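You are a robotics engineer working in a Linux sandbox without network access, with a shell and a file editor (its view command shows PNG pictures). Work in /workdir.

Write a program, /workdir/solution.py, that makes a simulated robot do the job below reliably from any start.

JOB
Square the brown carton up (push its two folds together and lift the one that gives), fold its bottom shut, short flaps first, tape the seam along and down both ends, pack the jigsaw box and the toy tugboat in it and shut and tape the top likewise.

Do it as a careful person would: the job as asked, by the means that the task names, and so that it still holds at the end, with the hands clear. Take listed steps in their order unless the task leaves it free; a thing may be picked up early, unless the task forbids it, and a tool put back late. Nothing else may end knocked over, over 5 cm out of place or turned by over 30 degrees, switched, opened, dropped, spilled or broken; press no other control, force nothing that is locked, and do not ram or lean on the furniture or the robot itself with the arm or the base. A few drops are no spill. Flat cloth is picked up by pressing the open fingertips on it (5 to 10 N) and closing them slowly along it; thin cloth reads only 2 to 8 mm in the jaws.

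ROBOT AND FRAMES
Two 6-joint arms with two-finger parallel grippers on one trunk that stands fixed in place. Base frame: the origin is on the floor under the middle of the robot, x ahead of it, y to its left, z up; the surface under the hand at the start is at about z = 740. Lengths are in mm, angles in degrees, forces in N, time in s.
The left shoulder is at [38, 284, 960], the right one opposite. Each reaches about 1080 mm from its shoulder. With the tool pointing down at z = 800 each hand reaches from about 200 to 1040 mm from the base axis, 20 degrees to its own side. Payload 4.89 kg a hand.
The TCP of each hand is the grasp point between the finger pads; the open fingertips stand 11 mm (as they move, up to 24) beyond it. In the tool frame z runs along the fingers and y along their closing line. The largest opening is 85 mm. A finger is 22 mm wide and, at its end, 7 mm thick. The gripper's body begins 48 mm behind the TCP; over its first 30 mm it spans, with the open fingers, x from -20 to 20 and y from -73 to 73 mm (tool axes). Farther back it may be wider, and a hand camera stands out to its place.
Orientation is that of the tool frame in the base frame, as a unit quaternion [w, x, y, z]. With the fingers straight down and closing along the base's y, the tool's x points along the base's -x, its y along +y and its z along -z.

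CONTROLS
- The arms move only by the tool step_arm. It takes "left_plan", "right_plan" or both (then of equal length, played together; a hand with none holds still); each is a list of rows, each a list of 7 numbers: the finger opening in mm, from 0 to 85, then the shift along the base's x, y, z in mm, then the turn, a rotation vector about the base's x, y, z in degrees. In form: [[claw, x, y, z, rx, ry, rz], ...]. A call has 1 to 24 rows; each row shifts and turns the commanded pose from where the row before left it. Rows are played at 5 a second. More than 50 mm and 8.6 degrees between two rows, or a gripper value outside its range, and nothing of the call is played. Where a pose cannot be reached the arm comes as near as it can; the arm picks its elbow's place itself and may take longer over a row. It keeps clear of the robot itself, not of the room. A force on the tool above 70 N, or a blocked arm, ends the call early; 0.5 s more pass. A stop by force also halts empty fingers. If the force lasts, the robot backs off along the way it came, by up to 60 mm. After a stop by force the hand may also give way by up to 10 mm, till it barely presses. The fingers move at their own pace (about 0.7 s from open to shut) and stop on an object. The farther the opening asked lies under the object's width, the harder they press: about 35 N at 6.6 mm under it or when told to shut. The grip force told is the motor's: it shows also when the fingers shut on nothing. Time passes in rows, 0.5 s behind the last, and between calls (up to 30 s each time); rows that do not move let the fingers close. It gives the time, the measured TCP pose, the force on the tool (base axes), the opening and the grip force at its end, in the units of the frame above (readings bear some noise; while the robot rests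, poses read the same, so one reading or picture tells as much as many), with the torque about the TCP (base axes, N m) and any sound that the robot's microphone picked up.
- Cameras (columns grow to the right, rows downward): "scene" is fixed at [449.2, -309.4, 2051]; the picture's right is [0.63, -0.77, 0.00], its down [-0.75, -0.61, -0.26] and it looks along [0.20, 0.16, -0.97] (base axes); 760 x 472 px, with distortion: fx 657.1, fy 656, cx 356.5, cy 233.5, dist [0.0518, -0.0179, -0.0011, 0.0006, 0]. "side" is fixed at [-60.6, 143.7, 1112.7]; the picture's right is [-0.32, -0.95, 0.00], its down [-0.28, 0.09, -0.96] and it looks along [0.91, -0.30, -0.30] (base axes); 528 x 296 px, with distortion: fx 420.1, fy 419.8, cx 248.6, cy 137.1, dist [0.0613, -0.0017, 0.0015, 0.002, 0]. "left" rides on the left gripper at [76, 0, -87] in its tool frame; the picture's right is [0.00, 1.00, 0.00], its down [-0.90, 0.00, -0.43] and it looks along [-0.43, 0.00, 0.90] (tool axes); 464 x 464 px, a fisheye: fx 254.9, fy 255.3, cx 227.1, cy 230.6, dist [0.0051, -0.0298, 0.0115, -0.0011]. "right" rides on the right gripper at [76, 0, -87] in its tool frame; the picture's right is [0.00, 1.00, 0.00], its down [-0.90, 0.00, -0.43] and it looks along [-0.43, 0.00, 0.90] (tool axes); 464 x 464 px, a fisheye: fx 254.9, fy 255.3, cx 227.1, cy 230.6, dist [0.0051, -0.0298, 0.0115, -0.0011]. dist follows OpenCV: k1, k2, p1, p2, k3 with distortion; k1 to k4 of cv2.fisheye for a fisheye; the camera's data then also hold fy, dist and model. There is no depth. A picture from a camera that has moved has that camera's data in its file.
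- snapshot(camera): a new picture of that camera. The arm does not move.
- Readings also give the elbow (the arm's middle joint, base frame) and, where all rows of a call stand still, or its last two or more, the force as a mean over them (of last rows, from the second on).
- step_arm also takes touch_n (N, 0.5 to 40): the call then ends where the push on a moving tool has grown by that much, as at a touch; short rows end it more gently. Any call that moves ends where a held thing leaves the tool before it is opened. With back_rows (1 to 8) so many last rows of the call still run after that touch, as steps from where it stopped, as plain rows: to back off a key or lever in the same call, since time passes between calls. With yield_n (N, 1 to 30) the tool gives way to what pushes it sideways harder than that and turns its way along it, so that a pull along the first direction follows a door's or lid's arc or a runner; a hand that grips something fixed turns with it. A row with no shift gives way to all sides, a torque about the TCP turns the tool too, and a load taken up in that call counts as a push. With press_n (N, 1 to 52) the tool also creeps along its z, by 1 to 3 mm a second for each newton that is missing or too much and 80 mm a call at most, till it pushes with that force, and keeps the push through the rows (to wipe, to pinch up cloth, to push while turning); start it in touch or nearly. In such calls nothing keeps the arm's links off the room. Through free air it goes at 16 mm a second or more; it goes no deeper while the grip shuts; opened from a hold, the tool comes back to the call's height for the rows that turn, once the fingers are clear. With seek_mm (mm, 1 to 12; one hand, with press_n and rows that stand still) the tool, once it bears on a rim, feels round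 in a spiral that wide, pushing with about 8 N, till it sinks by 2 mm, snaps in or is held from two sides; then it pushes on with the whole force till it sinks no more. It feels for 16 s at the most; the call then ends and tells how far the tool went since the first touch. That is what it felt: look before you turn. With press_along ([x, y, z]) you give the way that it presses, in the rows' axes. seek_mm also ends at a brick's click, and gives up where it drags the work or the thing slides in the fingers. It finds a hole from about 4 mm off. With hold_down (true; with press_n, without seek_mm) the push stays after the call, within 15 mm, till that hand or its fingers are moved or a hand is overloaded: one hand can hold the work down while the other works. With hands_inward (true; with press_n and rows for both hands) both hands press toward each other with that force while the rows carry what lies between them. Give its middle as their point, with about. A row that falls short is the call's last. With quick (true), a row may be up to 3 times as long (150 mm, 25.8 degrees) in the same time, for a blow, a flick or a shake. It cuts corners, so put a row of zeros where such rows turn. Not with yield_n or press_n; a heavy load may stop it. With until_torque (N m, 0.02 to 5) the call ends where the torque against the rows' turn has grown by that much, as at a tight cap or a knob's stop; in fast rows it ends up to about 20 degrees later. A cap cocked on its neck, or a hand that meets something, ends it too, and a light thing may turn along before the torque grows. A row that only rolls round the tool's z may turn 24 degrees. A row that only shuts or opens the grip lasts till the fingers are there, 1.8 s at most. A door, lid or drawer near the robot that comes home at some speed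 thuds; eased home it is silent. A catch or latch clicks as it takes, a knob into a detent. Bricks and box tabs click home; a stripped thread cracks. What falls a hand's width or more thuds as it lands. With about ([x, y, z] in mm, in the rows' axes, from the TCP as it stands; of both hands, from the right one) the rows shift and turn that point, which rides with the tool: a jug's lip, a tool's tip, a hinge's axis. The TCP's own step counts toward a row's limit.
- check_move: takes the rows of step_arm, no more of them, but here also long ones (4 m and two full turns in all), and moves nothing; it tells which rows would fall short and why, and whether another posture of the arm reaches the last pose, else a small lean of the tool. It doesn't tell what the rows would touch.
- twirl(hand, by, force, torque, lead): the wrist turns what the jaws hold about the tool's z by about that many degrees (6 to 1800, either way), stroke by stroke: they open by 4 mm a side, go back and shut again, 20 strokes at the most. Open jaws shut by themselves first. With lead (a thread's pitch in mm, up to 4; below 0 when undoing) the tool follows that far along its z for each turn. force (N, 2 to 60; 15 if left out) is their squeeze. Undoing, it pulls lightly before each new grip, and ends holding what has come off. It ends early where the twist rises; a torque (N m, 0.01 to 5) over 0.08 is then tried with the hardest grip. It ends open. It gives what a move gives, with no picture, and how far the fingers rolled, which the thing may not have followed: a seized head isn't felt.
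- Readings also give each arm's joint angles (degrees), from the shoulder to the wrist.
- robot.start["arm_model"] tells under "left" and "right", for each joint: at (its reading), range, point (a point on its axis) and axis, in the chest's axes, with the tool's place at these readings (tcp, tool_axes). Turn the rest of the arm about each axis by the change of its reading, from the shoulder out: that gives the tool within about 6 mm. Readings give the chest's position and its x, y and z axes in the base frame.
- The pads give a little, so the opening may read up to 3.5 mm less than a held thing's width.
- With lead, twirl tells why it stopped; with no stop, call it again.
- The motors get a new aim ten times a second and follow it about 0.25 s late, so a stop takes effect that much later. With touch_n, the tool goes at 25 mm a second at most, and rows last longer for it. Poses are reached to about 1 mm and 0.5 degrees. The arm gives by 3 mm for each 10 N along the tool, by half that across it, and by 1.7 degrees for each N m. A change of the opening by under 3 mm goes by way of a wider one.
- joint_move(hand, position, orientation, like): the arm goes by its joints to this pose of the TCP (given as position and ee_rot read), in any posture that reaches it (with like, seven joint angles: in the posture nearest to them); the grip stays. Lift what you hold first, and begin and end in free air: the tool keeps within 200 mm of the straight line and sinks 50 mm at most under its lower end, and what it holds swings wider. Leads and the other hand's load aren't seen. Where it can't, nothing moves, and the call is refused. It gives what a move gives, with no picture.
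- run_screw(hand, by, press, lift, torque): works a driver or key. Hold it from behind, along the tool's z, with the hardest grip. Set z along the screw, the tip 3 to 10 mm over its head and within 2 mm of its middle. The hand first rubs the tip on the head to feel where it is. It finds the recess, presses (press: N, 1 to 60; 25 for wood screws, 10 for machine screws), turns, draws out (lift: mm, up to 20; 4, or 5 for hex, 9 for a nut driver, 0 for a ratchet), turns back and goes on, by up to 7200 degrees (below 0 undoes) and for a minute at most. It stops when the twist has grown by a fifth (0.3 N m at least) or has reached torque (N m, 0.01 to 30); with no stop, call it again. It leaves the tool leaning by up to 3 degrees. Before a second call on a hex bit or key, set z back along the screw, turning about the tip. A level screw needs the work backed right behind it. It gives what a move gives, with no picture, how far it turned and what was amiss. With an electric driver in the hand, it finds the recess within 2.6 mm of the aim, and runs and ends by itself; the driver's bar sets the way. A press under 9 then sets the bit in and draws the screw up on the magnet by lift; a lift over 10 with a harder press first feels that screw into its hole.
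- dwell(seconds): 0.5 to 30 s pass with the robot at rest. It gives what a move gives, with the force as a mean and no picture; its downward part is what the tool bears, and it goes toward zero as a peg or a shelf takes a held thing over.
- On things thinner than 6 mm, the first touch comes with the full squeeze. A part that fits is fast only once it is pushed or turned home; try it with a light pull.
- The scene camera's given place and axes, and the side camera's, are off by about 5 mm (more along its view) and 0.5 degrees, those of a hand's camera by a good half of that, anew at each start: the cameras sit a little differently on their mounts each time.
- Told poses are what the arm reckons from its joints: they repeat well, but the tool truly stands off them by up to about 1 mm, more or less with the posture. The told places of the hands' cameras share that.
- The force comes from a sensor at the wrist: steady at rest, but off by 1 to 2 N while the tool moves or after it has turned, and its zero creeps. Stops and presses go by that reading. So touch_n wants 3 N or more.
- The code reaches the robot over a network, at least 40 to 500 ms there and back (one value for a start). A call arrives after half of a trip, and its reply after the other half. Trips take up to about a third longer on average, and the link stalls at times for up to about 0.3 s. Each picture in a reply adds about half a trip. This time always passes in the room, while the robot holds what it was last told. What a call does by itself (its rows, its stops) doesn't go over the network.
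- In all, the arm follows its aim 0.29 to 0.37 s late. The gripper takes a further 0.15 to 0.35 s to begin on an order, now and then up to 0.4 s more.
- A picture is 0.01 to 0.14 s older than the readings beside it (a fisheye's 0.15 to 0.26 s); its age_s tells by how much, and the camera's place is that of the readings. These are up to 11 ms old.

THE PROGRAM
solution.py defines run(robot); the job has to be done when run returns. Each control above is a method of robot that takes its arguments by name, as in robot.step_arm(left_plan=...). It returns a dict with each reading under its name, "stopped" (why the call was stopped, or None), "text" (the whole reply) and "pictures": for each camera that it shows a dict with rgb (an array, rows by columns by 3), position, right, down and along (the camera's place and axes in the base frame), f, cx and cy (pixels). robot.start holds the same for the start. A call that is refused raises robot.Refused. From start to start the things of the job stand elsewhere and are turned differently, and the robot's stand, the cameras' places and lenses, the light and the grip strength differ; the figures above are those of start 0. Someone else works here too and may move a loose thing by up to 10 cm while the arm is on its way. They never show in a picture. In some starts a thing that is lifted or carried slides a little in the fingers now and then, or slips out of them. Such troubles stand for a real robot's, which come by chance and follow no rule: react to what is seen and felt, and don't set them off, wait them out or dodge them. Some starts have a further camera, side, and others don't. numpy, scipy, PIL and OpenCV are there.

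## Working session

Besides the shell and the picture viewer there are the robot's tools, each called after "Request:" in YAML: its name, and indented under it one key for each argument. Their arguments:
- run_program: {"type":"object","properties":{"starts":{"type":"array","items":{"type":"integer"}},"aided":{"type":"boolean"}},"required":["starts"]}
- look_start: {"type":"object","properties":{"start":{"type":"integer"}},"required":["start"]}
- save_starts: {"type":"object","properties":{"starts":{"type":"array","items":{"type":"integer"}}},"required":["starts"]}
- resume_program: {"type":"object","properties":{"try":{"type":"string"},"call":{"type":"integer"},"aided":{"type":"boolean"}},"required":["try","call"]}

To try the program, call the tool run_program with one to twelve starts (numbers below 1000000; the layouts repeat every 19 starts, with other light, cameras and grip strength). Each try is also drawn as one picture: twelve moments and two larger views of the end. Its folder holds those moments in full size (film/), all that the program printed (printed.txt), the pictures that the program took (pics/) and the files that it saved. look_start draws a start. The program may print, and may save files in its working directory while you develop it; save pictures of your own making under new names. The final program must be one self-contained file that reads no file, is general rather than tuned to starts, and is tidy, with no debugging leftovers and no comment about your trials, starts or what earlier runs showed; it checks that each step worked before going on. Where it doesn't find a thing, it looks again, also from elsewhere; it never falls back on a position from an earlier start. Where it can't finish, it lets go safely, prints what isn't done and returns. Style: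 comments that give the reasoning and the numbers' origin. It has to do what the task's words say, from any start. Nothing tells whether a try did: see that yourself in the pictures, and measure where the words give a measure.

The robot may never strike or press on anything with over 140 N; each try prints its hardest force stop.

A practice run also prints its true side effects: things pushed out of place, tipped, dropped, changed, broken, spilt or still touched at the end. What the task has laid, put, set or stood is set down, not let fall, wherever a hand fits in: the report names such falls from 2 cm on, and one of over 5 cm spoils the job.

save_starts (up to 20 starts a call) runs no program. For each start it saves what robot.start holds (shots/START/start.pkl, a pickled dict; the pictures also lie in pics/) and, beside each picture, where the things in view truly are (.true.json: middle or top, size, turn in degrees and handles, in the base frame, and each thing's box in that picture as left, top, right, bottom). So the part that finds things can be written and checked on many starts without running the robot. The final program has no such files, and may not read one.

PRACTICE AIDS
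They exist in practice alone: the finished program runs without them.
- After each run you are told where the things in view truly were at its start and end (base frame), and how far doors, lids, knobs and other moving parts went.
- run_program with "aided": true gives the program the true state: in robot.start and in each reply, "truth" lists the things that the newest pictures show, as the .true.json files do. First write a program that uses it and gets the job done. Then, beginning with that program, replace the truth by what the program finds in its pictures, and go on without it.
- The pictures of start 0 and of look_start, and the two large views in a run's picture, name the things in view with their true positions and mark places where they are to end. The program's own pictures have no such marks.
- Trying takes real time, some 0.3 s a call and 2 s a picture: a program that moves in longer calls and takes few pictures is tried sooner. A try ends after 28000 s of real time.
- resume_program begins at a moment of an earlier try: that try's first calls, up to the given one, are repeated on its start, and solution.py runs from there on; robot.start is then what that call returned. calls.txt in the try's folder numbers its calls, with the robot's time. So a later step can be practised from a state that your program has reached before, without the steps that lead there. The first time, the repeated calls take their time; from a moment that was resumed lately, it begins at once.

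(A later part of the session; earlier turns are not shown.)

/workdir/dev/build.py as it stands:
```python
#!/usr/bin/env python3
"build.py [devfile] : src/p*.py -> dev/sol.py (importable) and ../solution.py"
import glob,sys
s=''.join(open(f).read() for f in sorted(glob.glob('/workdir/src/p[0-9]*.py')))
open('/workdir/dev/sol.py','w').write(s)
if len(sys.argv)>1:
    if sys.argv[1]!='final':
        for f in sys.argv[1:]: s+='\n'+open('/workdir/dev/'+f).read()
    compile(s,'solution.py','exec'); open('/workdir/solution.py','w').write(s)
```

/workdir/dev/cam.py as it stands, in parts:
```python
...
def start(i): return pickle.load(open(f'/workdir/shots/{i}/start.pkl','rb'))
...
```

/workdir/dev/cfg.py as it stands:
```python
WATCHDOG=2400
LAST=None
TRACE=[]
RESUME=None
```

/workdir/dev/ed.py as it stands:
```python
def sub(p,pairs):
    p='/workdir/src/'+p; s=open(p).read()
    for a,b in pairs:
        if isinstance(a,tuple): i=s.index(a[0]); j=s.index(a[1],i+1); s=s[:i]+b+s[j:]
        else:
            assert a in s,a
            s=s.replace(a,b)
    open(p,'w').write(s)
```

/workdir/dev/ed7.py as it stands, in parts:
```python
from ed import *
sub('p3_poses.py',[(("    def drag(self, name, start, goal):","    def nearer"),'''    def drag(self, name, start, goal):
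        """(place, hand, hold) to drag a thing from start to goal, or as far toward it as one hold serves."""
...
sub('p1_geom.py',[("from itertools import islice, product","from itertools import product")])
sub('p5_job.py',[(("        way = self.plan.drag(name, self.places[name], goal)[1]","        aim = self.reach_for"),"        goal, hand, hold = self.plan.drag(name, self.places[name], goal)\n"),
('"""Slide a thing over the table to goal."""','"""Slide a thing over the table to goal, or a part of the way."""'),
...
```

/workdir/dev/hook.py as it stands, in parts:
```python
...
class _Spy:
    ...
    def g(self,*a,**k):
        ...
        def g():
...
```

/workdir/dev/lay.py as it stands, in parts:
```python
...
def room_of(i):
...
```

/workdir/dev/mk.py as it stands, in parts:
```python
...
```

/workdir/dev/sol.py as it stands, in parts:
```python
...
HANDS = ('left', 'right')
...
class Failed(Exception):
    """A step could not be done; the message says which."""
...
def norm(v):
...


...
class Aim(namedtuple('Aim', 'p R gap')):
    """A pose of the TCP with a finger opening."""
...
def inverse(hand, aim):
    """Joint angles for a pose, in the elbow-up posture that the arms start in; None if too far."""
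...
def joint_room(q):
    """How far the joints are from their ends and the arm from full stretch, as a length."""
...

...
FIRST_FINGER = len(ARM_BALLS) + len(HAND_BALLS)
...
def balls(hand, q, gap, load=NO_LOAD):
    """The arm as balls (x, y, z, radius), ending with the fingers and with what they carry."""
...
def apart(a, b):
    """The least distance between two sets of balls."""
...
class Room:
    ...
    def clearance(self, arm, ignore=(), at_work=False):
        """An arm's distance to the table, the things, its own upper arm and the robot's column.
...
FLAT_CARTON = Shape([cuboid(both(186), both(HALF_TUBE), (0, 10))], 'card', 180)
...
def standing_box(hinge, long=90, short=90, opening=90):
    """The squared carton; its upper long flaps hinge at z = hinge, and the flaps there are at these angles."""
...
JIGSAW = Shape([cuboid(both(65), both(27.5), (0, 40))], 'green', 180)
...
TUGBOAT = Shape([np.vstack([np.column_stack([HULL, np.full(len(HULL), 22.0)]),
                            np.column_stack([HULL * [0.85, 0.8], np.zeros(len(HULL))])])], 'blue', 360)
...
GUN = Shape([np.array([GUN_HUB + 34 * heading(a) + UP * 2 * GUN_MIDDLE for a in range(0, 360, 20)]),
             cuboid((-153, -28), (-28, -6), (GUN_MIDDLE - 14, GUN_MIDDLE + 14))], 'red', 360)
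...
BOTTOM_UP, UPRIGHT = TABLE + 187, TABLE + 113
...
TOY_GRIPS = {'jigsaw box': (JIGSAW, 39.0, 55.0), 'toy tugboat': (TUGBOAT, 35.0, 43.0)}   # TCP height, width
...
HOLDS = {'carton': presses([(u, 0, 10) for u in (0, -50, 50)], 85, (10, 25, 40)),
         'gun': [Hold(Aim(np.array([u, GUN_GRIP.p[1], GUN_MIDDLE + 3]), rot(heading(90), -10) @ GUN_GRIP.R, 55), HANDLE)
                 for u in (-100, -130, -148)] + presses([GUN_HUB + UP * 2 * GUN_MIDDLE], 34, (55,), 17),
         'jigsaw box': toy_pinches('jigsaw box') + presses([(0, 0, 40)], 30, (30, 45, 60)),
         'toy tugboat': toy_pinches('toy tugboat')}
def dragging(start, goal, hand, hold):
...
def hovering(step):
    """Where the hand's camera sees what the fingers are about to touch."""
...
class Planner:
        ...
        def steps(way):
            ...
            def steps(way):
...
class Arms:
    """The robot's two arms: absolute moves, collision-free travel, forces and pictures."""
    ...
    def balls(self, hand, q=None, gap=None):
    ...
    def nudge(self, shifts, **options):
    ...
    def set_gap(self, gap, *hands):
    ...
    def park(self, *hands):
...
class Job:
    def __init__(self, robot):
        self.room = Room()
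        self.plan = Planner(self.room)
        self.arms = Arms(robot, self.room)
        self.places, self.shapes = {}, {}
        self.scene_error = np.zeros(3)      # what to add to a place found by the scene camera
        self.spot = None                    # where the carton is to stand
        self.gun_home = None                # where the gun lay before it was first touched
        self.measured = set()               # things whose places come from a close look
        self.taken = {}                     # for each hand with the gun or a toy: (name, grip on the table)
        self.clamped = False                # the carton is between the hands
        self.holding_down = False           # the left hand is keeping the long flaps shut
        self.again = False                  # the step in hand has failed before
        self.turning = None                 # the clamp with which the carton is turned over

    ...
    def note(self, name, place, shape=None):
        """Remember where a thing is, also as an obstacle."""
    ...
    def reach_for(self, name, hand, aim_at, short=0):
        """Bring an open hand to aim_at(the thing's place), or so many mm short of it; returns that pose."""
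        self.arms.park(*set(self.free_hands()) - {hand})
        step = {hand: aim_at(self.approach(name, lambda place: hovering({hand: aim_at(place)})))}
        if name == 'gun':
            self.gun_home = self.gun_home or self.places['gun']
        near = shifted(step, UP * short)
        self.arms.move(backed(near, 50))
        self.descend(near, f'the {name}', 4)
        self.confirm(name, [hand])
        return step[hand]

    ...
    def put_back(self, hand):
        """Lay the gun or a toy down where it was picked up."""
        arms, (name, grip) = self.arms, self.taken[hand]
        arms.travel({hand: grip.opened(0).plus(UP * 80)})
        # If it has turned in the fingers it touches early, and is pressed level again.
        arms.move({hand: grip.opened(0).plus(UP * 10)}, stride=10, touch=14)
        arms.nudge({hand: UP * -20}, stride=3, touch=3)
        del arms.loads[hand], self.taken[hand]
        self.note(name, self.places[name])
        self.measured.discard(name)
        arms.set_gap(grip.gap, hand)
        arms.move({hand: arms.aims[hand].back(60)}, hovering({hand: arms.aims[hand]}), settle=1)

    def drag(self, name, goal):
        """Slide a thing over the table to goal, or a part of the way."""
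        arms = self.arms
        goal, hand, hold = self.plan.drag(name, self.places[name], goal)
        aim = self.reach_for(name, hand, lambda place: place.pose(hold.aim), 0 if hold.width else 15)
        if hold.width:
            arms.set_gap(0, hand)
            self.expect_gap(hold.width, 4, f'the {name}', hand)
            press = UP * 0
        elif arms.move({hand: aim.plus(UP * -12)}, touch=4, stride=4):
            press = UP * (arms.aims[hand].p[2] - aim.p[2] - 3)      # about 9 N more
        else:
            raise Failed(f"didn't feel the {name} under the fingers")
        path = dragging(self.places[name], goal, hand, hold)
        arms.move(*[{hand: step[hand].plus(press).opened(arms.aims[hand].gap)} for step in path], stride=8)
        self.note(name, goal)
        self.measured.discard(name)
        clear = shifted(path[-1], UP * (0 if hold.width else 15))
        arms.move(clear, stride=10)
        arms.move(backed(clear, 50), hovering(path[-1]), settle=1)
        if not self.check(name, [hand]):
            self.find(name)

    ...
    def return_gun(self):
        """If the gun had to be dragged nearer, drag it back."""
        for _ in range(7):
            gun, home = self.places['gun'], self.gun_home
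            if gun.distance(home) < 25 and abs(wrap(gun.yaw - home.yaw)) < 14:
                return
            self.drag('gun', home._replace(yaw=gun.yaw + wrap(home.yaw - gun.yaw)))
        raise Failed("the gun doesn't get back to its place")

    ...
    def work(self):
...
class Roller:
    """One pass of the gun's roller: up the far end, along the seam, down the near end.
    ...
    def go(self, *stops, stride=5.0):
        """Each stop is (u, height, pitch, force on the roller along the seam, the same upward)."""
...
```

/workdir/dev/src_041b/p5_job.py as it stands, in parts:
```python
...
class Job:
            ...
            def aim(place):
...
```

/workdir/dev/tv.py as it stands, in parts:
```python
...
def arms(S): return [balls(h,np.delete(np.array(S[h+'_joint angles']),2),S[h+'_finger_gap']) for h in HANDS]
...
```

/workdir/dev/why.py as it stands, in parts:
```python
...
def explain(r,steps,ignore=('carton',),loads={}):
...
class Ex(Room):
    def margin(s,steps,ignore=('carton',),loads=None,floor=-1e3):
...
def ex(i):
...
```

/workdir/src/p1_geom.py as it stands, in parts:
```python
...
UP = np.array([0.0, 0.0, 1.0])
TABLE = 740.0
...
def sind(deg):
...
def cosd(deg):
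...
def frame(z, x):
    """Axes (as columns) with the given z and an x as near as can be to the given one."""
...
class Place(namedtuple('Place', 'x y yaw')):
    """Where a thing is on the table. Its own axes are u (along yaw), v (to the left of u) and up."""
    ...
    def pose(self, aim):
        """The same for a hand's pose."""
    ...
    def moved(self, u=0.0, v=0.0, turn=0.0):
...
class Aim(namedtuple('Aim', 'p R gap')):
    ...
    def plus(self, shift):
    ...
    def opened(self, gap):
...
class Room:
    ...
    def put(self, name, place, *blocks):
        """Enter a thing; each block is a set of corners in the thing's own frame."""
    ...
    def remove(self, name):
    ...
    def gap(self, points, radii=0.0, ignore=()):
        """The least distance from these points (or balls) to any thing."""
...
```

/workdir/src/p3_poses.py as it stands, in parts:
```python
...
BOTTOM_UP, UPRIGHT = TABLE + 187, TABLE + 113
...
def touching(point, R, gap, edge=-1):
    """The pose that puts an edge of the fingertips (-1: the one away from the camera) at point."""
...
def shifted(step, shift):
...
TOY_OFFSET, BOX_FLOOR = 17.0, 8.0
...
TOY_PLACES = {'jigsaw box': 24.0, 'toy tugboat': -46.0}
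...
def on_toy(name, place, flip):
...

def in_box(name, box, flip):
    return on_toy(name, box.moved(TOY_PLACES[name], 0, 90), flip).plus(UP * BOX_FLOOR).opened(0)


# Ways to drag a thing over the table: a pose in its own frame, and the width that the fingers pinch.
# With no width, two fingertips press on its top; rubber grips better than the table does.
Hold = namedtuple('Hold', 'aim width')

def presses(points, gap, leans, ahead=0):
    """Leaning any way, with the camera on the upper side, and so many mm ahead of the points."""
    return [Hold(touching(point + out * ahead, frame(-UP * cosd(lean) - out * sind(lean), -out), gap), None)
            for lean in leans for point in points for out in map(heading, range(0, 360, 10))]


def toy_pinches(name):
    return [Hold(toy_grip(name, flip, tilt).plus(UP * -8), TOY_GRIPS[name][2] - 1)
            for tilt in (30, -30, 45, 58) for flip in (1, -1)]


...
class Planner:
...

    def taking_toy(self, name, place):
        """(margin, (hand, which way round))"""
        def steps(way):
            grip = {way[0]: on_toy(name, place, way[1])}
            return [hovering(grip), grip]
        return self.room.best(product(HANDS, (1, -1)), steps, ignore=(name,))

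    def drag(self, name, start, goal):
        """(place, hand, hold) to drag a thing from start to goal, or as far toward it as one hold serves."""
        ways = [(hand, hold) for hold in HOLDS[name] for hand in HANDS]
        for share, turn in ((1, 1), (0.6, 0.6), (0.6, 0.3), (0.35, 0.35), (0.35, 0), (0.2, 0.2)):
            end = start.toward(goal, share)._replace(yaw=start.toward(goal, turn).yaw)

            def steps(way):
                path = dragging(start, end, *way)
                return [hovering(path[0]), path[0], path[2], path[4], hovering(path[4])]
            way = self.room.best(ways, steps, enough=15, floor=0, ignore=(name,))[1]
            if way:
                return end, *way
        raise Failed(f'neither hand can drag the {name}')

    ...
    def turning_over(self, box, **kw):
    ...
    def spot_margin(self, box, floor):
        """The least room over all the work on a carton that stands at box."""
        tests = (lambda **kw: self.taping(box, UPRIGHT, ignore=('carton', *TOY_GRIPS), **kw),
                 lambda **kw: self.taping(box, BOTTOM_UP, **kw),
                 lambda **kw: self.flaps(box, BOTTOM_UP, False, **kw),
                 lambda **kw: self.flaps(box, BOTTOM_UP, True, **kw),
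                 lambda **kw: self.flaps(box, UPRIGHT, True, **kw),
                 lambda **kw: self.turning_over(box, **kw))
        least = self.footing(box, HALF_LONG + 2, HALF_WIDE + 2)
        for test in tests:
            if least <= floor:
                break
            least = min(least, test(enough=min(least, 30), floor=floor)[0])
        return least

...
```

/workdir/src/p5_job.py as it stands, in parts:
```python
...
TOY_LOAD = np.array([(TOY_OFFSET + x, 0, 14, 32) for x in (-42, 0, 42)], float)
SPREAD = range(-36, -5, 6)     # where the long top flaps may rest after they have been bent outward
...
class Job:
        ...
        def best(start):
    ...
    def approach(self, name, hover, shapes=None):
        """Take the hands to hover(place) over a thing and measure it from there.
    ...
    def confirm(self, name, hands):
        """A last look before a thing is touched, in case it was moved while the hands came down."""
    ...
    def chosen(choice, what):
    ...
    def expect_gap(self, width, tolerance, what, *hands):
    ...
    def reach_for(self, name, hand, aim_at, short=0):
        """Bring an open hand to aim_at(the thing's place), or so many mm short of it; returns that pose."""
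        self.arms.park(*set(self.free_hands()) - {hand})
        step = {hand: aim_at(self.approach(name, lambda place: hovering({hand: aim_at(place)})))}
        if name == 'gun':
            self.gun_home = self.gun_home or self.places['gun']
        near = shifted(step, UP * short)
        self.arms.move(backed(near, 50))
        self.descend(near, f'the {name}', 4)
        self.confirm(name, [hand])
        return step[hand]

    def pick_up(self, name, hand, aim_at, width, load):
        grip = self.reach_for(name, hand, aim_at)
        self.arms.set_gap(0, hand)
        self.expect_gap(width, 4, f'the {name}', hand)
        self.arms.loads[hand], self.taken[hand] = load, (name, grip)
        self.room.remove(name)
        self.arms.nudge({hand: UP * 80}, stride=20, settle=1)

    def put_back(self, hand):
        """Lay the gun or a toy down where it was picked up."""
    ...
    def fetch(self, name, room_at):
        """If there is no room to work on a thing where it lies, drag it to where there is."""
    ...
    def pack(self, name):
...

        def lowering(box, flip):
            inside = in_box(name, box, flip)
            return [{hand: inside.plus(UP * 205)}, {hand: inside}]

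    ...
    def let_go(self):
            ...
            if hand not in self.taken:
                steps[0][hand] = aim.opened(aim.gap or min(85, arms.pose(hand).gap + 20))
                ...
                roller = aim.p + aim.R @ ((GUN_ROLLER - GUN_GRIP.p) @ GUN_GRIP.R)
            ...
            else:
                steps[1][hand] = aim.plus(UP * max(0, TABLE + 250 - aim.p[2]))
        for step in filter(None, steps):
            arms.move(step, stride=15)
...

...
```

```bash
cd /workdir/dev; python3 -c "
import cam,re
print(re.findall(r'range.{0,30}',str(cam.start(0)['arm_model']))[:7])"
cat > g16.py <<'E'
from why import *
r,d,P=ex(16); g=Place(1072,66,112); spot=Place(640,-16,-30); r.put('carton',spot,np.vstack(standing_box(BOTTOM_UP,50,90).parts))
for k,hold in enumerate(HOLDS['gun']):
    s={'left':g.pose(hold.aim)}
    if r.margin([s],ignore=('gun',))>-30:
        print(k); explain(r,[hovering(s),s],('gun',))
E
timeout 300 python3 g16.py
```

```text
["range': [[-170.0, 170.0], [-95.0, 1", "range': [[-170.0, 170.0], [-95.0, 1"]
7
  0 l q[4, 57, 68, 178, 70, 166] j28 tab177 obs-27 self329
  1 l q[6, 75, 45, 173, 72, 167] j24 tab90 obs-29 self354
8
  0 l q[8, 57, 69, 181, 82, 174] j3 tab175 obs9 self328
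  1 l q[9, 74, 46, 175, 82, 175] j1 tab88 obs3 self353
9
  0 l q[12, 58, 67, 180, 93, -178] j-9 tab174 obs47 self330
  1 l q[11, 75, 44, 174, 93, -178] j-9 tab88 obs27 self355
10
  0 l q[16, 60, 63, 176, 104, -170] j16 tab176 obs6 self335
  1 l q[14, 77, 40, 171, 103, -171] j13 tab89 obs43 self359
11
  0 l q[19, 63, 56, 169, 115, -161] j42 tab179 obs-33 self344
  1 l q[17, 81, 32, 164, 113, -163] j37 tab91 obs13 self364
12
  0 l q[22, 68, 45, 158, 125, -151] j72 tab181 obs-46 self354
  1 l q[19, 87, 18, 152, 122, -154] j10 tab94 obs-12 self372
```

```bash
cd /workdir/dev; cat > ed8.py <<'E'
from ed import *
sub('p3_poses.py',[(("def presses(","def toy_pinches"),'''def presses(points, gap, leans, ahead=0):
    """Leaning any way, so many mm ahead of the points, with the camera on the upper side if it can be."""
    return [Hold(touching(point + out * ahead, frame(-UP * cosd(lean) - out * sind(lean), out * edge), gap, edge), None)
            for edge in (-1, 1) for lean in leans for point in points for out in map(heading, range(0, 360, 10))]


''')])
sub('p5_job.py',[("        self.confirm(name, [hand])\n        return step[hand]","        return step[hand]"),
('''        grip = self.reach_for(name, hand, aim_at)
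        self.arms.set_gap(0, hand)
        self.expect_gap(width, 4, f'the {name}', hand)
''','''        grip = self.reach_for(name, hand, aim_at)
        self.pinch(name, hand, width)
'''),
('''    def pick_up(''','''    def pinch(self, name, hand, width):
        self.confirm(name, [hand])
        self.arms.set_gap(0, hand)
        self.expect_gap(width, 4, f'the {name}', hand)

    def pick_up('''),
('''            arms.set_gap(0, hand)
            self.expect_gap(hold.width, 4, f'the {name}', hand)
''','''            self.pinch(name, hand, hold.width)
''')])
E
python3 ed8.py; ./build.py; timeout 500 python3 f1.py 16 8; python3 -c "
import cam
print(cam.start(0)['arm_model']['left']['range'])"
```

```text
16 carton m-1000 [751.  37.  -6.] -> [729.  19. -46.] of [729.  19. -46.] left None [-8.  0. 23.] lean 10 0s
16 spot [640. -16. -30.] 33
16 gun m-1000 [1104.   79.  112.] -> [1048.   56.   94.] of [1011.   41.   52.] left None [46. 34. 79.] lean 55 1s
16 gun m-1000 [1048.   56.   94.] -> [1024.   54.   82.] of [1008.   53.   54.] left None [41. 35. 79.] lean 55 0s
16 gun m-1000 [1024.   54.   82.] -> [1011.   44.   70.] of [1002.   37.   62.] left None [36. 35. 79.] lean 55 0s
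16 gun m-1000 [1011.   44.   70.] -> [985.  32.  70.] of [985.  32.  70.] right 22.0 [-100.  -17.   32.] lean 55 0s
16 gun m22 [985.  32.  70.] -> [1056.   60.   83.] of [1104.   79.  112.] left None [36. 35. 79.] lean 55 0s
16 gun m-1000 [1056.   60.   83.] -> [1085.   71.  100.] of [1104.   79.  112.] left None [41. 35. 79.] lean 55 0s
8 carton m-1000 [ 821. -250.  -98.] -> [ 787. -205.  -98.] of [ 787. -205.  -98.] right None [-8.  0. 23.] lean 10 0s
8 spot [ 740. -170.  -15.] 5
8 jigsaw box m-1000 [991.  71. -72.] -> [877.  34. -52.] of [877.  34. -52.] left None [-2. -0. 64.] lean 30 0s
[[-170.0, 170.0], [-95.0, 112.0], [0.0, 0.0], [2.0, 164.0], [-66.0, 273.0], [-170.0, 170.0], [-175.0, 175.0]]
```

```bash
cd /workdir/dev; cat > ed9.py <<'E'
from ed import *
sub('p5_job.py',[("        if name == 'gun':\n            self.gun_home = self.gun_home or self.places['gun']\n",""),
("        self.gun_home = None                # where the gun lay before it was first touched\n","        self.homes = {}                     # where things lay before they were dragged or dropped\n"),
("        path = dragging(self.places[name], goal, hand, hold)\n","        self.homes.setdefault(name, self.places[name])\n        path = dragging(self.places[name], goal, hand, hold)\n"),
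("gun, home = self.places['gun'], self.gun_home\n","gun = self.places['gun']\n            home = self.homes.get('gun', gun)\n"),
("            del arms.loads[hand]\n            self.note(name, self.places[name])\n","            del arms.loads[hand]\n            self.homes.setdefault(name, self.places[name])\n            self.note(name, self.places[name])\n")])
E
python3 ed9.py; ./build.py; python3 -m pyflakes sol.py 2>&1 | head
cat > mock.py <<'E'
"mock.py layouts [f=prob]: kinematic dry run with stubbed senses; optional random failures to exercise let_go"
from lay import *
import sol,sys,traceback
from scipy.spatial.transform import Rotation as Ro
class Rob:
    class Refused(Exception): pass
    def __init__(s,i): s.start=dict(cam.start(i)); s.r=dict(s.start); s.r['text']=''; s.r['stopped']=None; s.rows=0; s.job=None; s.worst=(1e3,'')
    def dwell(s,seconds): s.rows+=seconds*5; return dict(s.r)
    def step_arm(s,touch_n=None,**pl):
        n=len(next(iter(pl.values()))); s.rows+=n+3
        for k in range(n):
            for key,rows in pl.items():
                h=key[:-5]; g,*d=rows[k]; assert norm(np.array(d[:3]))<=50 and norm(np.array(d[3:]))<=8.6 and 0<=g<=85,(rows[k])
                w,x,y,z=s.r[h+'_ee_rot']; R=Ro.from_rotvec(d[3:],degrees=True)*Ro.from_quat([x,y,z,w]); x,y,z,w=R.as_quat(); p=np.array(s.r[h+'_position'])+d[:3]
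                q=inverse(h,Aim(p,R.as_matrix(),g))
                if q is None or joint_room(q)<-6 or abs(q[5]-s.r[h+'_joint angles'][6])>60: print('    !! joints',h,np.round(p),q if q is None else np.round(q),where()); q=q if q is not None else np.delete(s.r[h+'_joint angles'],2)
                s.r[h+'_ee_rot']=[w,x,y,z]; s.r[h+'_position']=p; s.r[h+'_finger_gap']=g if g>0 else s.width; s.r[h+'_joint angles']=np.insert(q,2,0)
            A={h:balls(h,np.delete(s.r[h+'_joint angles'],2),s.r[h+'_finger_gap']) for h in HANDS}
            m=min(apart(A['left'],A['right'])+5,*[s.job.room.clearance(A[h][:FIRST_FINGER],('carton','gun',*TOY_GRIPS),True) for h in HANDS])
            if m<s.worst[0]: s.worst=(round(m),where())
        return dict(s.r)
    width=22
def where(): return '<'.join(f.name for f in traceback.extract_stack()[::-1] if f.filename.endswith('sol.py') and f.name not in('_call','move','nudge','attempt','work','<lambda>'))
FP=0; rs=np.random.RandomState(1)
mv=Arms.move
def move(s,*steps,touch=None,**k):
    f=sys._getframe(1); f=f.f_back if f.f_code.co_name=='nudge' else f; c=f.f_code.co_name
    if rs.rand()<FP and 'let_go' not in where(): raise Failed('random '+where())
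    if touch and c in('set_down','square','drag','put_back','let_go') and touch<6:
        share={'square':.57 if len(steps[0])==1 and abs(list(steps[0].values())[0].p[2]-s.aims[list(steps[0])[0]].p[2])>10 else .5,'let_go':.3}.get(c,.5)
        mv(s,{h:a._replace(p=s.aims[h].p+share*(a.p-s.aims[h].p)) for h,a in steps[0].items()},**k); return True
    return mv(s,*steps,**k)
Arms.move=move
def force(s,h):
    c=sys._getframe(1).f_code.co_name; l=sys._getframe(1).f_locals
    return UP*l['force'] if c=='hold_down' else l['across']*(11 if h=='left' else -11) if c=='tip' else np.zeros(3)
Arms.force=force
def press(s,*stops,**k): s.go(*stops); return True
Roller.press=press
def check(s,name,hands,shapes=None):
    s.measured.add(name)
    if shapes and len(shapes)>1:
        cur=np.vstack(s.shapes[name].parts); s.note(name,s.places[name],min(shapes,key=lambda x:np.abs(np.vstack(x.parts)-cur).sum()))
    return True
Job.check=check
def pinch(s,name,hand,width): s.arms.robot.width=width; s.arms.set_gap(0,hand)
Job.pinch=pinch; Job.expect_gap=lambda *a:None; Job.gun_in_hand=lambda s:np.zeros(3); Job.in_carton=lambda s,n,h:n not in s.room.blocks
class V:
    def sample(s,c,p): return np.ones(p.shape[:2])
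Arms.view=lambda s,c:V()
sol.fold_span_=fold_span
for a in sys.argv[1:]:
    if a.startswith('f='): FP=float(a[2:]); sol.TRIES=8; continue
    i=int(a); r,d=room_of(i); rb=Rob(i); job=rb.job=Job(rb); job.room.blocks=r.blocks; job.room.edges=r.edges; t0=time.time()
    job.note('carton',d['brown carton'],FLAT_CARTON); job.note('gun',d['red tape gun'],GUN); job.note('jigsaw box',d['jigsaw box'],JIGSAW); job.note('toy tugboat',d['toy tugboat'],TUGBOAT)
    job.survey=lambda:(job.arms.nudge({h:UP*max(0,1070-job.arms.aims[h].p[2]) for h in HANDS}),job.arms.park(*HANDS))
    print('layout',i,end=': ',flush=True); job.work(); print('   sim %.0f s, cpu %.0f s'%(rb.rows/5,time.time()-t0),rb.worst,flush=True)
E
timeout 550 python3 mock.py 3 8 16 10 2>&1 | cut -c1-220 | head -50
```

```text
python3.13: No module named pyflakes
layout 3: Trouble while trying to pack the jigsaw box: there is no room to pack the jigsaw box.
Trouble while trying to pack the jigsaw box: there is no room to pack the jigsaw box.
Trouble while trying to pack the jigsaw box: there is no room to pack the jigsaw box.
Not done: pack the jigsaw box; pack the toy tugboat; fold the short top flaps; fold the long top flaps; tape the top; put the tape gun back; take the hands away.
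   sim 778 s, cpu 10 s (8, 'tape')
layout 8: Trouble while trying to pack the jigsaw box: there is no room to pack the jigsaw box.
    !! joints left [866.  47. 975.] None let_go
    !! joints left [866.  47. 990.] None let_go
Trouble while trying to pack the jigsaw box: there is no room to pack the jigsaw box.
    !! joints left [866.  47. 975.] None let_go
    !! joints left [866.  47. 990.] None let_go
Trouble while trying to pack the jigsaw box: there is no room to pack the jigsaw box.
    !! joints left [866.  47. 975.] None let_go
    !! joints left [866.  47. 990.] None let_go
Not done: pack the jigsaw box; pack the toy tugboat; fold the short top flaps; fold the long top flaps; tape the top; put the tape gun back; take the hands away.
   sim 823 s, cpu 16 s (5, 'fold_short_flaps')
layout 16: The carton is packed and taped.
   sim 1213 s, cpu 16 s (2, 'drag<fetch<tape')
layout 10: The carton is packed and taped.
   sim 1133 s, cpu 9 s (8, 'tape')
```

```bash
cd /workdir/dev; cat > ed10.py <<'E'
from ed import *
sub('p3_poses.py',[(("    def taking_toy(","    def drag("),'''    def taking_toy(self, name, place, hands):
        """(margin, (hand, which way round))"""
        def steps(way):
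            grip = {way[0]: on_toy(name, place, way[1])}
            return [hovering(grip), grip, shifted(grip, UP * 80)]
        return self.room.best(product(hands, (1, -1)), steps, ignore=(name,))

    def packing(self, name, box, hand, **kw):
        """(margin, which way round)"""
        return self.room.best((1, -1), lambda flip: into_box(name, box, hand, flip), ignore=('carton', name), **kw)

'''),
(("def in_box(","# Ways to drag"),'''def into_box(name, box, hand, flip):
    """The toy just over the flaps, and on the carton's floor."""
    inside = {hand: on_toy(name, box.moved(TOY_PLACES[name], 0, 90), flip).plus(UP * BOX_FLOOR).opened(0)}
    return [shifted(inside, UP * 205), inside]


'''),
("                 lambda **kw: self.turning_over(box, **kw))","                 lambda **kw: self.turning_over(box, **kw),\n                 lambda **kw: max((self.packing('jigsaw box', box, hand, **kw) for hand in HANDS), key=lambda way: way[0]))")])
sub('p5_job.py',[(("        def lowering(box, flip):","        self.expect_gap(width, 4, f'the {name}', hand)\n        arms.move(over)"),'''        ways = {hand: self.plan.packing(name, self.places['carton'], hand) for hand in HANDS}
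        hands = [hand for hand in HANDS if ways[hand][0] > 10] or [max(HANDS, key=lambda hand: ways[hand][0])]
        self.fetch(name, lambda place: self.plan.taking_toy(name, place, hands)[0])
        hand, flip = self.plan.taking_toy(name, self.places[name], hands)[1]
        self.pick_up(name, hand, lambda place: on_toy(name, place, flip), width, TOY_LOAD)
        flip = self.chosen(ways[hand], f'pack the {name}')
        box = self.approach('carton', lambda box: into_box(name, box, hand, flip)[0],
                            [standing_box(UPRIGHT, long, 0) for long in SPREAD])
        over, inside = into_box(name, box, hand, flip)
'''),("            self.room.remove(name)\n            return\n\n","            self.room.remove(name)\n            return\n"),
("            else:\n                steps[1][hand] = aim.plus(UP * max(0, TABLE + 250 - aim.p[2]))","            elif self.room.gap(aim.p[None], ignore=set(self.room.blocks) - {'carton'}) < 40:\n                steps[1][hand] = aim.plus(UP * max(0, TABLE + 250 - aim.p[2]))")])
E
python3 ed10.py; ./build.py; timeout 570 python3 mock.py 3 8 0 1 2 4 5 6 7 9 11 12 13 14 15 17 18 2>&1 | cut -c1-200 | grep -v "^Not done" | uniq | head -70
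```

```text
layout 3: The carton is packed and taped.
   sim 1062 s, cpu 11 s (8, 'tape')
layout 8: The carton is packed and taped.
   sim 1098 s, cpu 16 s (5, 'fold_short_flaps')
layout 0: The carton is packed and taped.
   sim 1064 s, cpu 10 s (8, 'tape')
layout 1: The carton is packed and taped.
   sim 1034 s, cpu 9 s (8, 'tape')
layout 2: The carton is packed and taped.
   sim 1018 s, cpu 12 s (8, 'tape')
layout 4: The carton is packed and taped.
   sim 1012 s, cpu 9 s (8, 'tape')
layout 5: The carton is packed and taped.
   sim 1059 s, cpu 16 s (8, 'tape')
layout 6: The carton is packed and taped.
   sim 1004 s, cpu 16 s (8, 'tape')
layout 7: The carton is packed and taped.
   sim 1026 s, cpu 12 s (8, 'tape')
layout 9: The carton is packed and taped.
   sim 997 s, cpu 17 s (8, 'tape')
layout 11: The carton is packed and taped.
   sim 1032 s, cpu 12 s (8, 'tape')
layout 12: The carton is packed and taped.
   sim 999 s, cpu 14 s (8, 'tape')
layout 13: The carton is packed and taped.
   sim 1063 s, cpu 10 s (8, 'tape')
layout 14: The carton is packed and taped.
   sim 1012 s, cpu 17 s (8, 'tape')
layout 15: The carton is packed and taped.
   sim 988 s, cpu 14 s (8, 'tape')
layout 17: The carton is packed and taped.
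   sim 1050 s, cpu 16 s (8, 'tape')
layout 18: The carton is packed and taped.
   sim 1002 s, cpu 11 s (8, 'tape')
```

```bash
cd /workdir/dev; timeout 400 python3 mock.py f=0.02 1 3 5 8 12 16 2 2>&1 | cut -c1-170 | grep -v "random" | uniq | head -50
```

```text
Not done: tape the bottom; tip the carton on its side; tip it upright; spread its top flaps; pack the jigsaw box; pack the toy tugboat; fold the short top flaps; fold the
   sim 1172 s, cpu 9 s (8, 'tape')
The carton is packed and taped.
   sim 1486 s, cpu 18 s (8, 'tape')
The carton is packed and taped.
   sim 1705 s, cpu 40 s (8, 'tape')
The carton is packed and taped.
   sim 1491 s, cpu 17 s (5, 'fold_short_flaps')
The carton is packed and taped.
   sim 1611 s, cpu 16 s (8, 'tape')
The carton is packed and taped.
   sim 1350 s, cpu 33 s (2, 'drag<fetch<tape')
The carton is packed and taped.
   sim 1367 s, cpu 31 s (8, 'tape')
```

```bash
cd /workdir/dev; ./mk.py wd=3300; cp -r ../src src_042
```

```text
(no output)
```

Request:
run_program:
  starts: [19,20,2,23,24,6,26,27,29,32,35,36]
  aided: true

```text
start 19: the program ran to its end; ended at 300 s after 126 calls; force stops 0; side effects: none; picture: runs/042_start19/film.png
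truly, at the start (base frame, mm): brown carton middle [703.0, -120.0, 742.0], turned -32.0 degrees; jigsaw box middle [550.0, 86.0, 760.0], turned 41.0 degrees; brown carton inside top [677.0, -162.0, 818.0], turned -32.0 degrees; toy tugboat middle [493.0, -54.0, 763.0], turned -119.0 degrees; brown carton left bottom flap middle [626.0, -177.0, 748.0], turned to 0.0 degrees (shut 90.0, open 0.0); brown carton front bottom flap middle [653.0, -199.0, 742.0], turned to 0.0 degrees (shut 90.0, open 0.0); brown carton left top flap middle [721.0, -25.0, 748.0], turned to 0.0 degrees (shut 90.0, open 0.0); brown carton front top flap middle [753.0, -40.0, 742.0], turned to 0.0 degrees (shut 90.0, open 0.0); brown carton left wall middle [674.0, -101.0, 748.0], turned to 2.0 degrees (shut 90.0, open 0.0); brown carton back bottom flap middle [780.0, -279.0, 751.0], turned to 0.0 degrees (shut 90.0, open 0.0); brown carton right bottom flap middle [812.0, -294.0, 744.0], turned to -0.0 degrees (shut 90.0, open 0.0); brown carton back wall middle [830.0, -199.0, 751.0], turned to 178.0 degrees (shut 90.0, open 0.0); leaflet middle [1036.0, 53.0, 873.0], turned -48.0 degrees; brown carton right wall middle [860.0, -218.0, 744.0], turned to 2.0 degrees (shut 90.0, open 0.0); brown carton back top flap middle [880.0, -120.0, 751.0], turned to 0.0 degrees (shut 90.0, open 0.0)
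truly, at the end (base frame, mm): brown carton middle [696.0, -101.0, 742.0], turned -40.0 degrees; jigsaw box middle [550.0, 86.0, 760.0], turned 41.0 degrees; brown carton inside top [664.0, -139.0, 818.0], turned -40.0 degrees; toy tugboat middle [493.0, -54.0, 763.0], turned -119.0 degrees
truly, parts that move: brown carton left bottom flap turns from 90 (shut) to 0 (open) degrees: 0 at the start, 0 to 0 on the way, 0 at the end; brown carton front bottom flap turns from 90 (shut) to 0 (open) degrees: 0 at the start, 0 to 0.1 on the way, 0.1 at the end; brown carton left top flap turns from 90 (shut) to 0 (open) degrees: 0 at the start, 0 to 0 on the way, 0 at the end; brown carton front top flap turns from 90 (shut) to 0 (open) degrees: 0 at the start, 0 to 0 on the way, 0 at the end; brown carton left wall turns from 90 (shut) to 0 (open) degrees: 2 at the start, 2 to 2 on the way, 2 at the end; brown carton back bottom flap turns from 90 (shut) to 0 (open) degrees: 0 at the start, 0 to 0 on the way, 0 at the end; brown carton right bottom flap turns from 90 (shut) to 0 (open) degrees: -0 at the start, -0 to -0 on the way, -0 at the end; brown carton back wall turns from 90 (shut) to 0 (open) degrees: 178 at the start, 178 to 178 on the way, 178 at the end
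Trouble while trying to square the carton up: the carton doesn't come within reach.
Trouble while trying to square the carton up: the carton isn't where it was.
Trouble while trying to square the carton up: the carton isn't where it was.
Not done: square the carton up; stand it bottom up; set it straight; fold the short bottom flaps; fold the long bottom flaps; tape the bottom; tip the carton on its side; tip it upright; spread its top flaps; pack the jigsaw box; pack the toy tugboat; fold the short top flaps; fold the long top flaps; tape the top; put the tape gun back; take the hands away.

start 20: the program ran to its end; ended at 233 s after 77 calls; force stops 0; side effects: none; picture: runs/042_start20/film.png
truly, at the start (base frame, mm): brown carton middle [718.0, -127.0, 742.0], turned -63.0 degrees; jigsaw box middle [679.0, 155.0, 760.0], turned -152.0 degrees; brown carton inside top [673.0, -150.0, 818.0], turned -63.0 degrees; toy tugboat middle [575.0, 50.0, 763.0], turned -8.0 degrees; brown carton back bottom flap middle [702.0, -304.0, 751.0], turned to 0.0 degrees (shut 90.0, open 0.0); brown carton front bottom flap middle [634.0, -170.0, 742.0], turned to 0.0 degrees (shut 90.0, open 0.0); brown carton right bottom flap middle [722.0, -333.0, 744.0], turned to -0.0 degrees (shut 90.0, open 0.0); brown carton left bottom flap middle [622.0, -137.0, 748.0], turned to 0.0 degrees (shut 90.0, open 0.0); brown carton back wall middle [786.0, -261.0, 751.0], turned to 178.0 degrees (shut 90.0, open 0.0); brown carton right wall middle [802.0, -292.0, 744.0], turned to 2.0 degrees (shut 90.0, open 0.0); brown carton left wall middle [702.0, -96.0, 748.0], turned to 2.0 degrees (shut 90.0, open 0.0); brown carton back top flap middle [869.0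, -218.0, 751.0], turned to 0.0 degrees (shut 90.0, open 0.0); brown carton right top flap middle [882.0, -251.0, 744.0], turned to -0.0 degrees (shut 90.0, open 0.0); brown carton front top flap middle [801.0, -85.0, 742.0], turned to 0.0 degrees (shut 90.0, open 0.0); brown carton left top flap middle [782.0, -55.0, 748.0], turned to 0.0 degrees (shut 90.0, open 0.0)
truly, at the end (base frame, mm): brown carton middle [718.0, -127.0, 742.0], turned -63.0 degrees; jigsaw box middle [679.0, 155.0, 760.0], turned -152.0 degrees; brown carton inside top [673.0, -150.0, 818.0], turned -63.0 degrees; toy tugboat middle [575.0, 50.0, 763.0], turned -8.0 degrees
truly, parts that move: brown carton back bottom flap turns from 90 (shut) to 0 (open) degrees: 0 at the start, 0 to 0 on the way, 0 at the end; brown carton front bottom flap turns from 90 (shut) to 0 (open) degrees: 0 at the start, 0 to 0 on the way, 0 at the end; brown carton right bottom flap turns from 90 (shut) to 0 (open) degrees: -0 at the start, -0 to -0 on the way, -0 at the end; brown carton left bottom flap turns from 90 (shut) to 0 (open) degrees: 0 at the start, 0 to 0 on the way, 0 at the end; brown carton back wall turns from 90 (shut) to 0 (open) degrees: 178 at the start, 178 to 178 on the way, 178 at the end; brown carton right wall turns from 90 (shut) to 0 (open) degrees: 2 at the start, 2 to 2 on the way, 2 at the end; brown carton left wall turns from 90 (shut) to 0 (open) degrees: 2 at the start, 2 to 2 on the way, 2 at the end; brown carton back top flap turns from 90 (shut) to 0 (open) degrees: 0 at the start, 0 to 0 on the way, 0 at the end
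Trouble while trying to square the carton up: the carton isn't where it was.
Trouble while trying to square the carton up: the carton isn't where it was.
Trouble while trying to square the carton up: the carton isn't where it was.
Not done: square the carton up; stand it bottom up; set it straight; fold the short bottom flaps; fold the long bottom flaps; tape the bottom; tip the carton on its side; tip it upright; spread its top flaps; pack the jigsaw box; pack the toy tugboat; fold the short top flaps; fold the long top flaps; tape the top; put the tape gun back; take the hands away.

start 2: the program ran to its end; ended at 338 s after 95 calls; force stops 0; side effects: none; picture: runs/042_start2/film.png
truly, at the start (base frame, mm): brown carton middle [639.0, -128.0, 742.0], turned -29.0 degrees; jigsaw box middle [569.0, 128.0, 760.0], turned -85.0 degrees; brown carton inside top [615.0, -171.0, 818.0], turned -29.0 degrees; toy tugboat middle [438.0, 15.0, 763.0], turned 132.0 degrees; brown carton back bottom flap middle [724.0, -283.0, 751.0], turned to 0.0 degrees (shut 90.0, open 0.0); brown carton left top flap middle [651.0, -32.0, 748.0], turned to 0.0 degrees (shut 90.0, open 0.0); brown carton front bottom flap middle [593.0, -210.0, 742.0], turned to 0.0 degrees (shut 90.0, open 0.0); brown carton back wall middle [770.0, -200.0, 751.0], turned to 178.0 degrees (shut 90.0, open 0.0); brown carton front top flap middle [684.0, -46.0, 742.0], turned to 0.0 degrees (shut 90.0, open 0.0); brown carton left bottom flap middle [564.0, -190.0, 748.0], turned to 0.0 degrees (shut 90.0, open 0.0); brown carton left wall middle [608.0, -111.0, 748.0], turned to 2.0 degrees (shut 90.0, open 0.0); red tape gun middle [961.0, -420.0, 769.0], turned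 59.0 degrees; brown carton back top flap middle [815.0, -118.0, 751.0], turned to 0.0 degrees (shut 90.0, open 0.0)
truly, at the end (base frame, mm): brown carton middle [639.0, -128.0, 742.0], turned -29.0 degrees; jigsaw box middle [569.0, 128.0, 760.0], turned -85.0 degrees; brown carton inside top [615.0, -171.0, 818.0], turned -29.0 degrees; toy tugboat middle [438.0, 15.0, 763.0], turned 132.0 degrees
truly, parts that move: brown carton back bottom flap turns from 90 (shut) to 0 (open) degrees: 0 at the start, 0 to 0 on the way, 0 at the end; brown carton left top flap turns from 90 (shut) to 0 (open) degrees: 0 at the start, 0 to 0 on the way, 0 at the end; brown carton front bottom flap turns from 90 (shut) to 0 (open) degrees: 0 at the start, 0 to 0 on the way, 0 at the end; brown carton back wall turns from 90 (shut) to 0 (open) degrees: 178 at the start, 178 to 178 on the way, 178 at the end; brown carton front top flap turns from 90 (shut) to 0 (open) degrees: 0 at the start, 0 to 0 on the way, 0 at the end; brown carton left bottom flap turns from 90 (shut) to 0 (open) degrees: 0 at the start, 0 to 0 on the way, 0 at the end; brown carton left wall turns from 90 (shut) to 0 (open) degrees: 2 at the start, 2 to 2 on the way, 2 at the end; brown carton back top flap turns from 90 (shut) to 0 (open) degrees: 0 at the start, 0 to 0 on the way, 0 at the end
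Trouble while trying to square the carton up: the carton isn't where it was.
Trouble while trying to square the carton up: the carton isn't where it was.
Trouble while trying to square the carton up: the carton isn't where it was.
Not done: square the carton up; stand it bottom up; set it straight; fold the short bottom flaps; fold the long bottom flaps; tape the bottom; tip the carton on its side; tip it upright; spread its top flaps; pack the jigsaw box; pack the toy tugboat; fold the short top flaps; fold the long top flaps; tape the top; put the tape gun back; take the hands away.

start 23: the program ran to its end; ended at 277 s after 82 calls; force stops 0; side effects: none; picture: runs/042_start23/film.png
truly, at the start (base frame, mm): brown carton middle [750.0, -20.0, 742.0], turned -62.0 degrees; jigsaw box middle [640.0, 234.0, 760.0], turned 133.0 degrees; brown carton inside top [706.0, -43.0, 818.0], turned -62.0 degrees; toy tugboat middle [487.0, 124.0, 763.0], turned 143.0 degrees; brown carton back bottom flap middle [737.0, -196.0, 751.0], turned to 0.0 degrees (shut 90.0, open 0.0); brown carton right bottom flap middle [757.0, -225.0, 744.0], turned to -0.0 degrees (shut 90.0, open 0.0); brown carton front bottom flap middle [667.0, -64.0, 742.0], turned to 0.0 degrees (shut 90.0, open 0.0); brown carton back wall middle [820.0, -152.0, 751.0], turned to 178.0 degrees (shut 90.0, open 0.0); brown carton left bottom flap middle [654.0, -31.0, 748.0], turned to 0.0 degrees (shut 90.0, open 0.0); brown carton right wall middle [837.0, -183.0, 744.0], turned to 2.0 degrees (shut 90.0, open 0.0); brown carton left wall middle [734.0, 11.0, 748.0], turned to 2.0 degrees (shut 90.0, open 0.0); brown carton left top flap middle [813.0, 53.0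, 748.0], turned to 0.0 degrees (shut 90.0, open 0.0); brown carton back top flap middle [903.0, -108.0, 751.0], turned to 0.0 degrees (shut 90.0, open 0.0); brown carton right top flap middle [916.0, -141.0, 744.0], turned to -0.0 degrees (shut 90.0, open 0.0); brown carton front top flap middle [833.0, 24.0, 742.0], turned to 0.0 degrees (shut 90.0, open 0.0)
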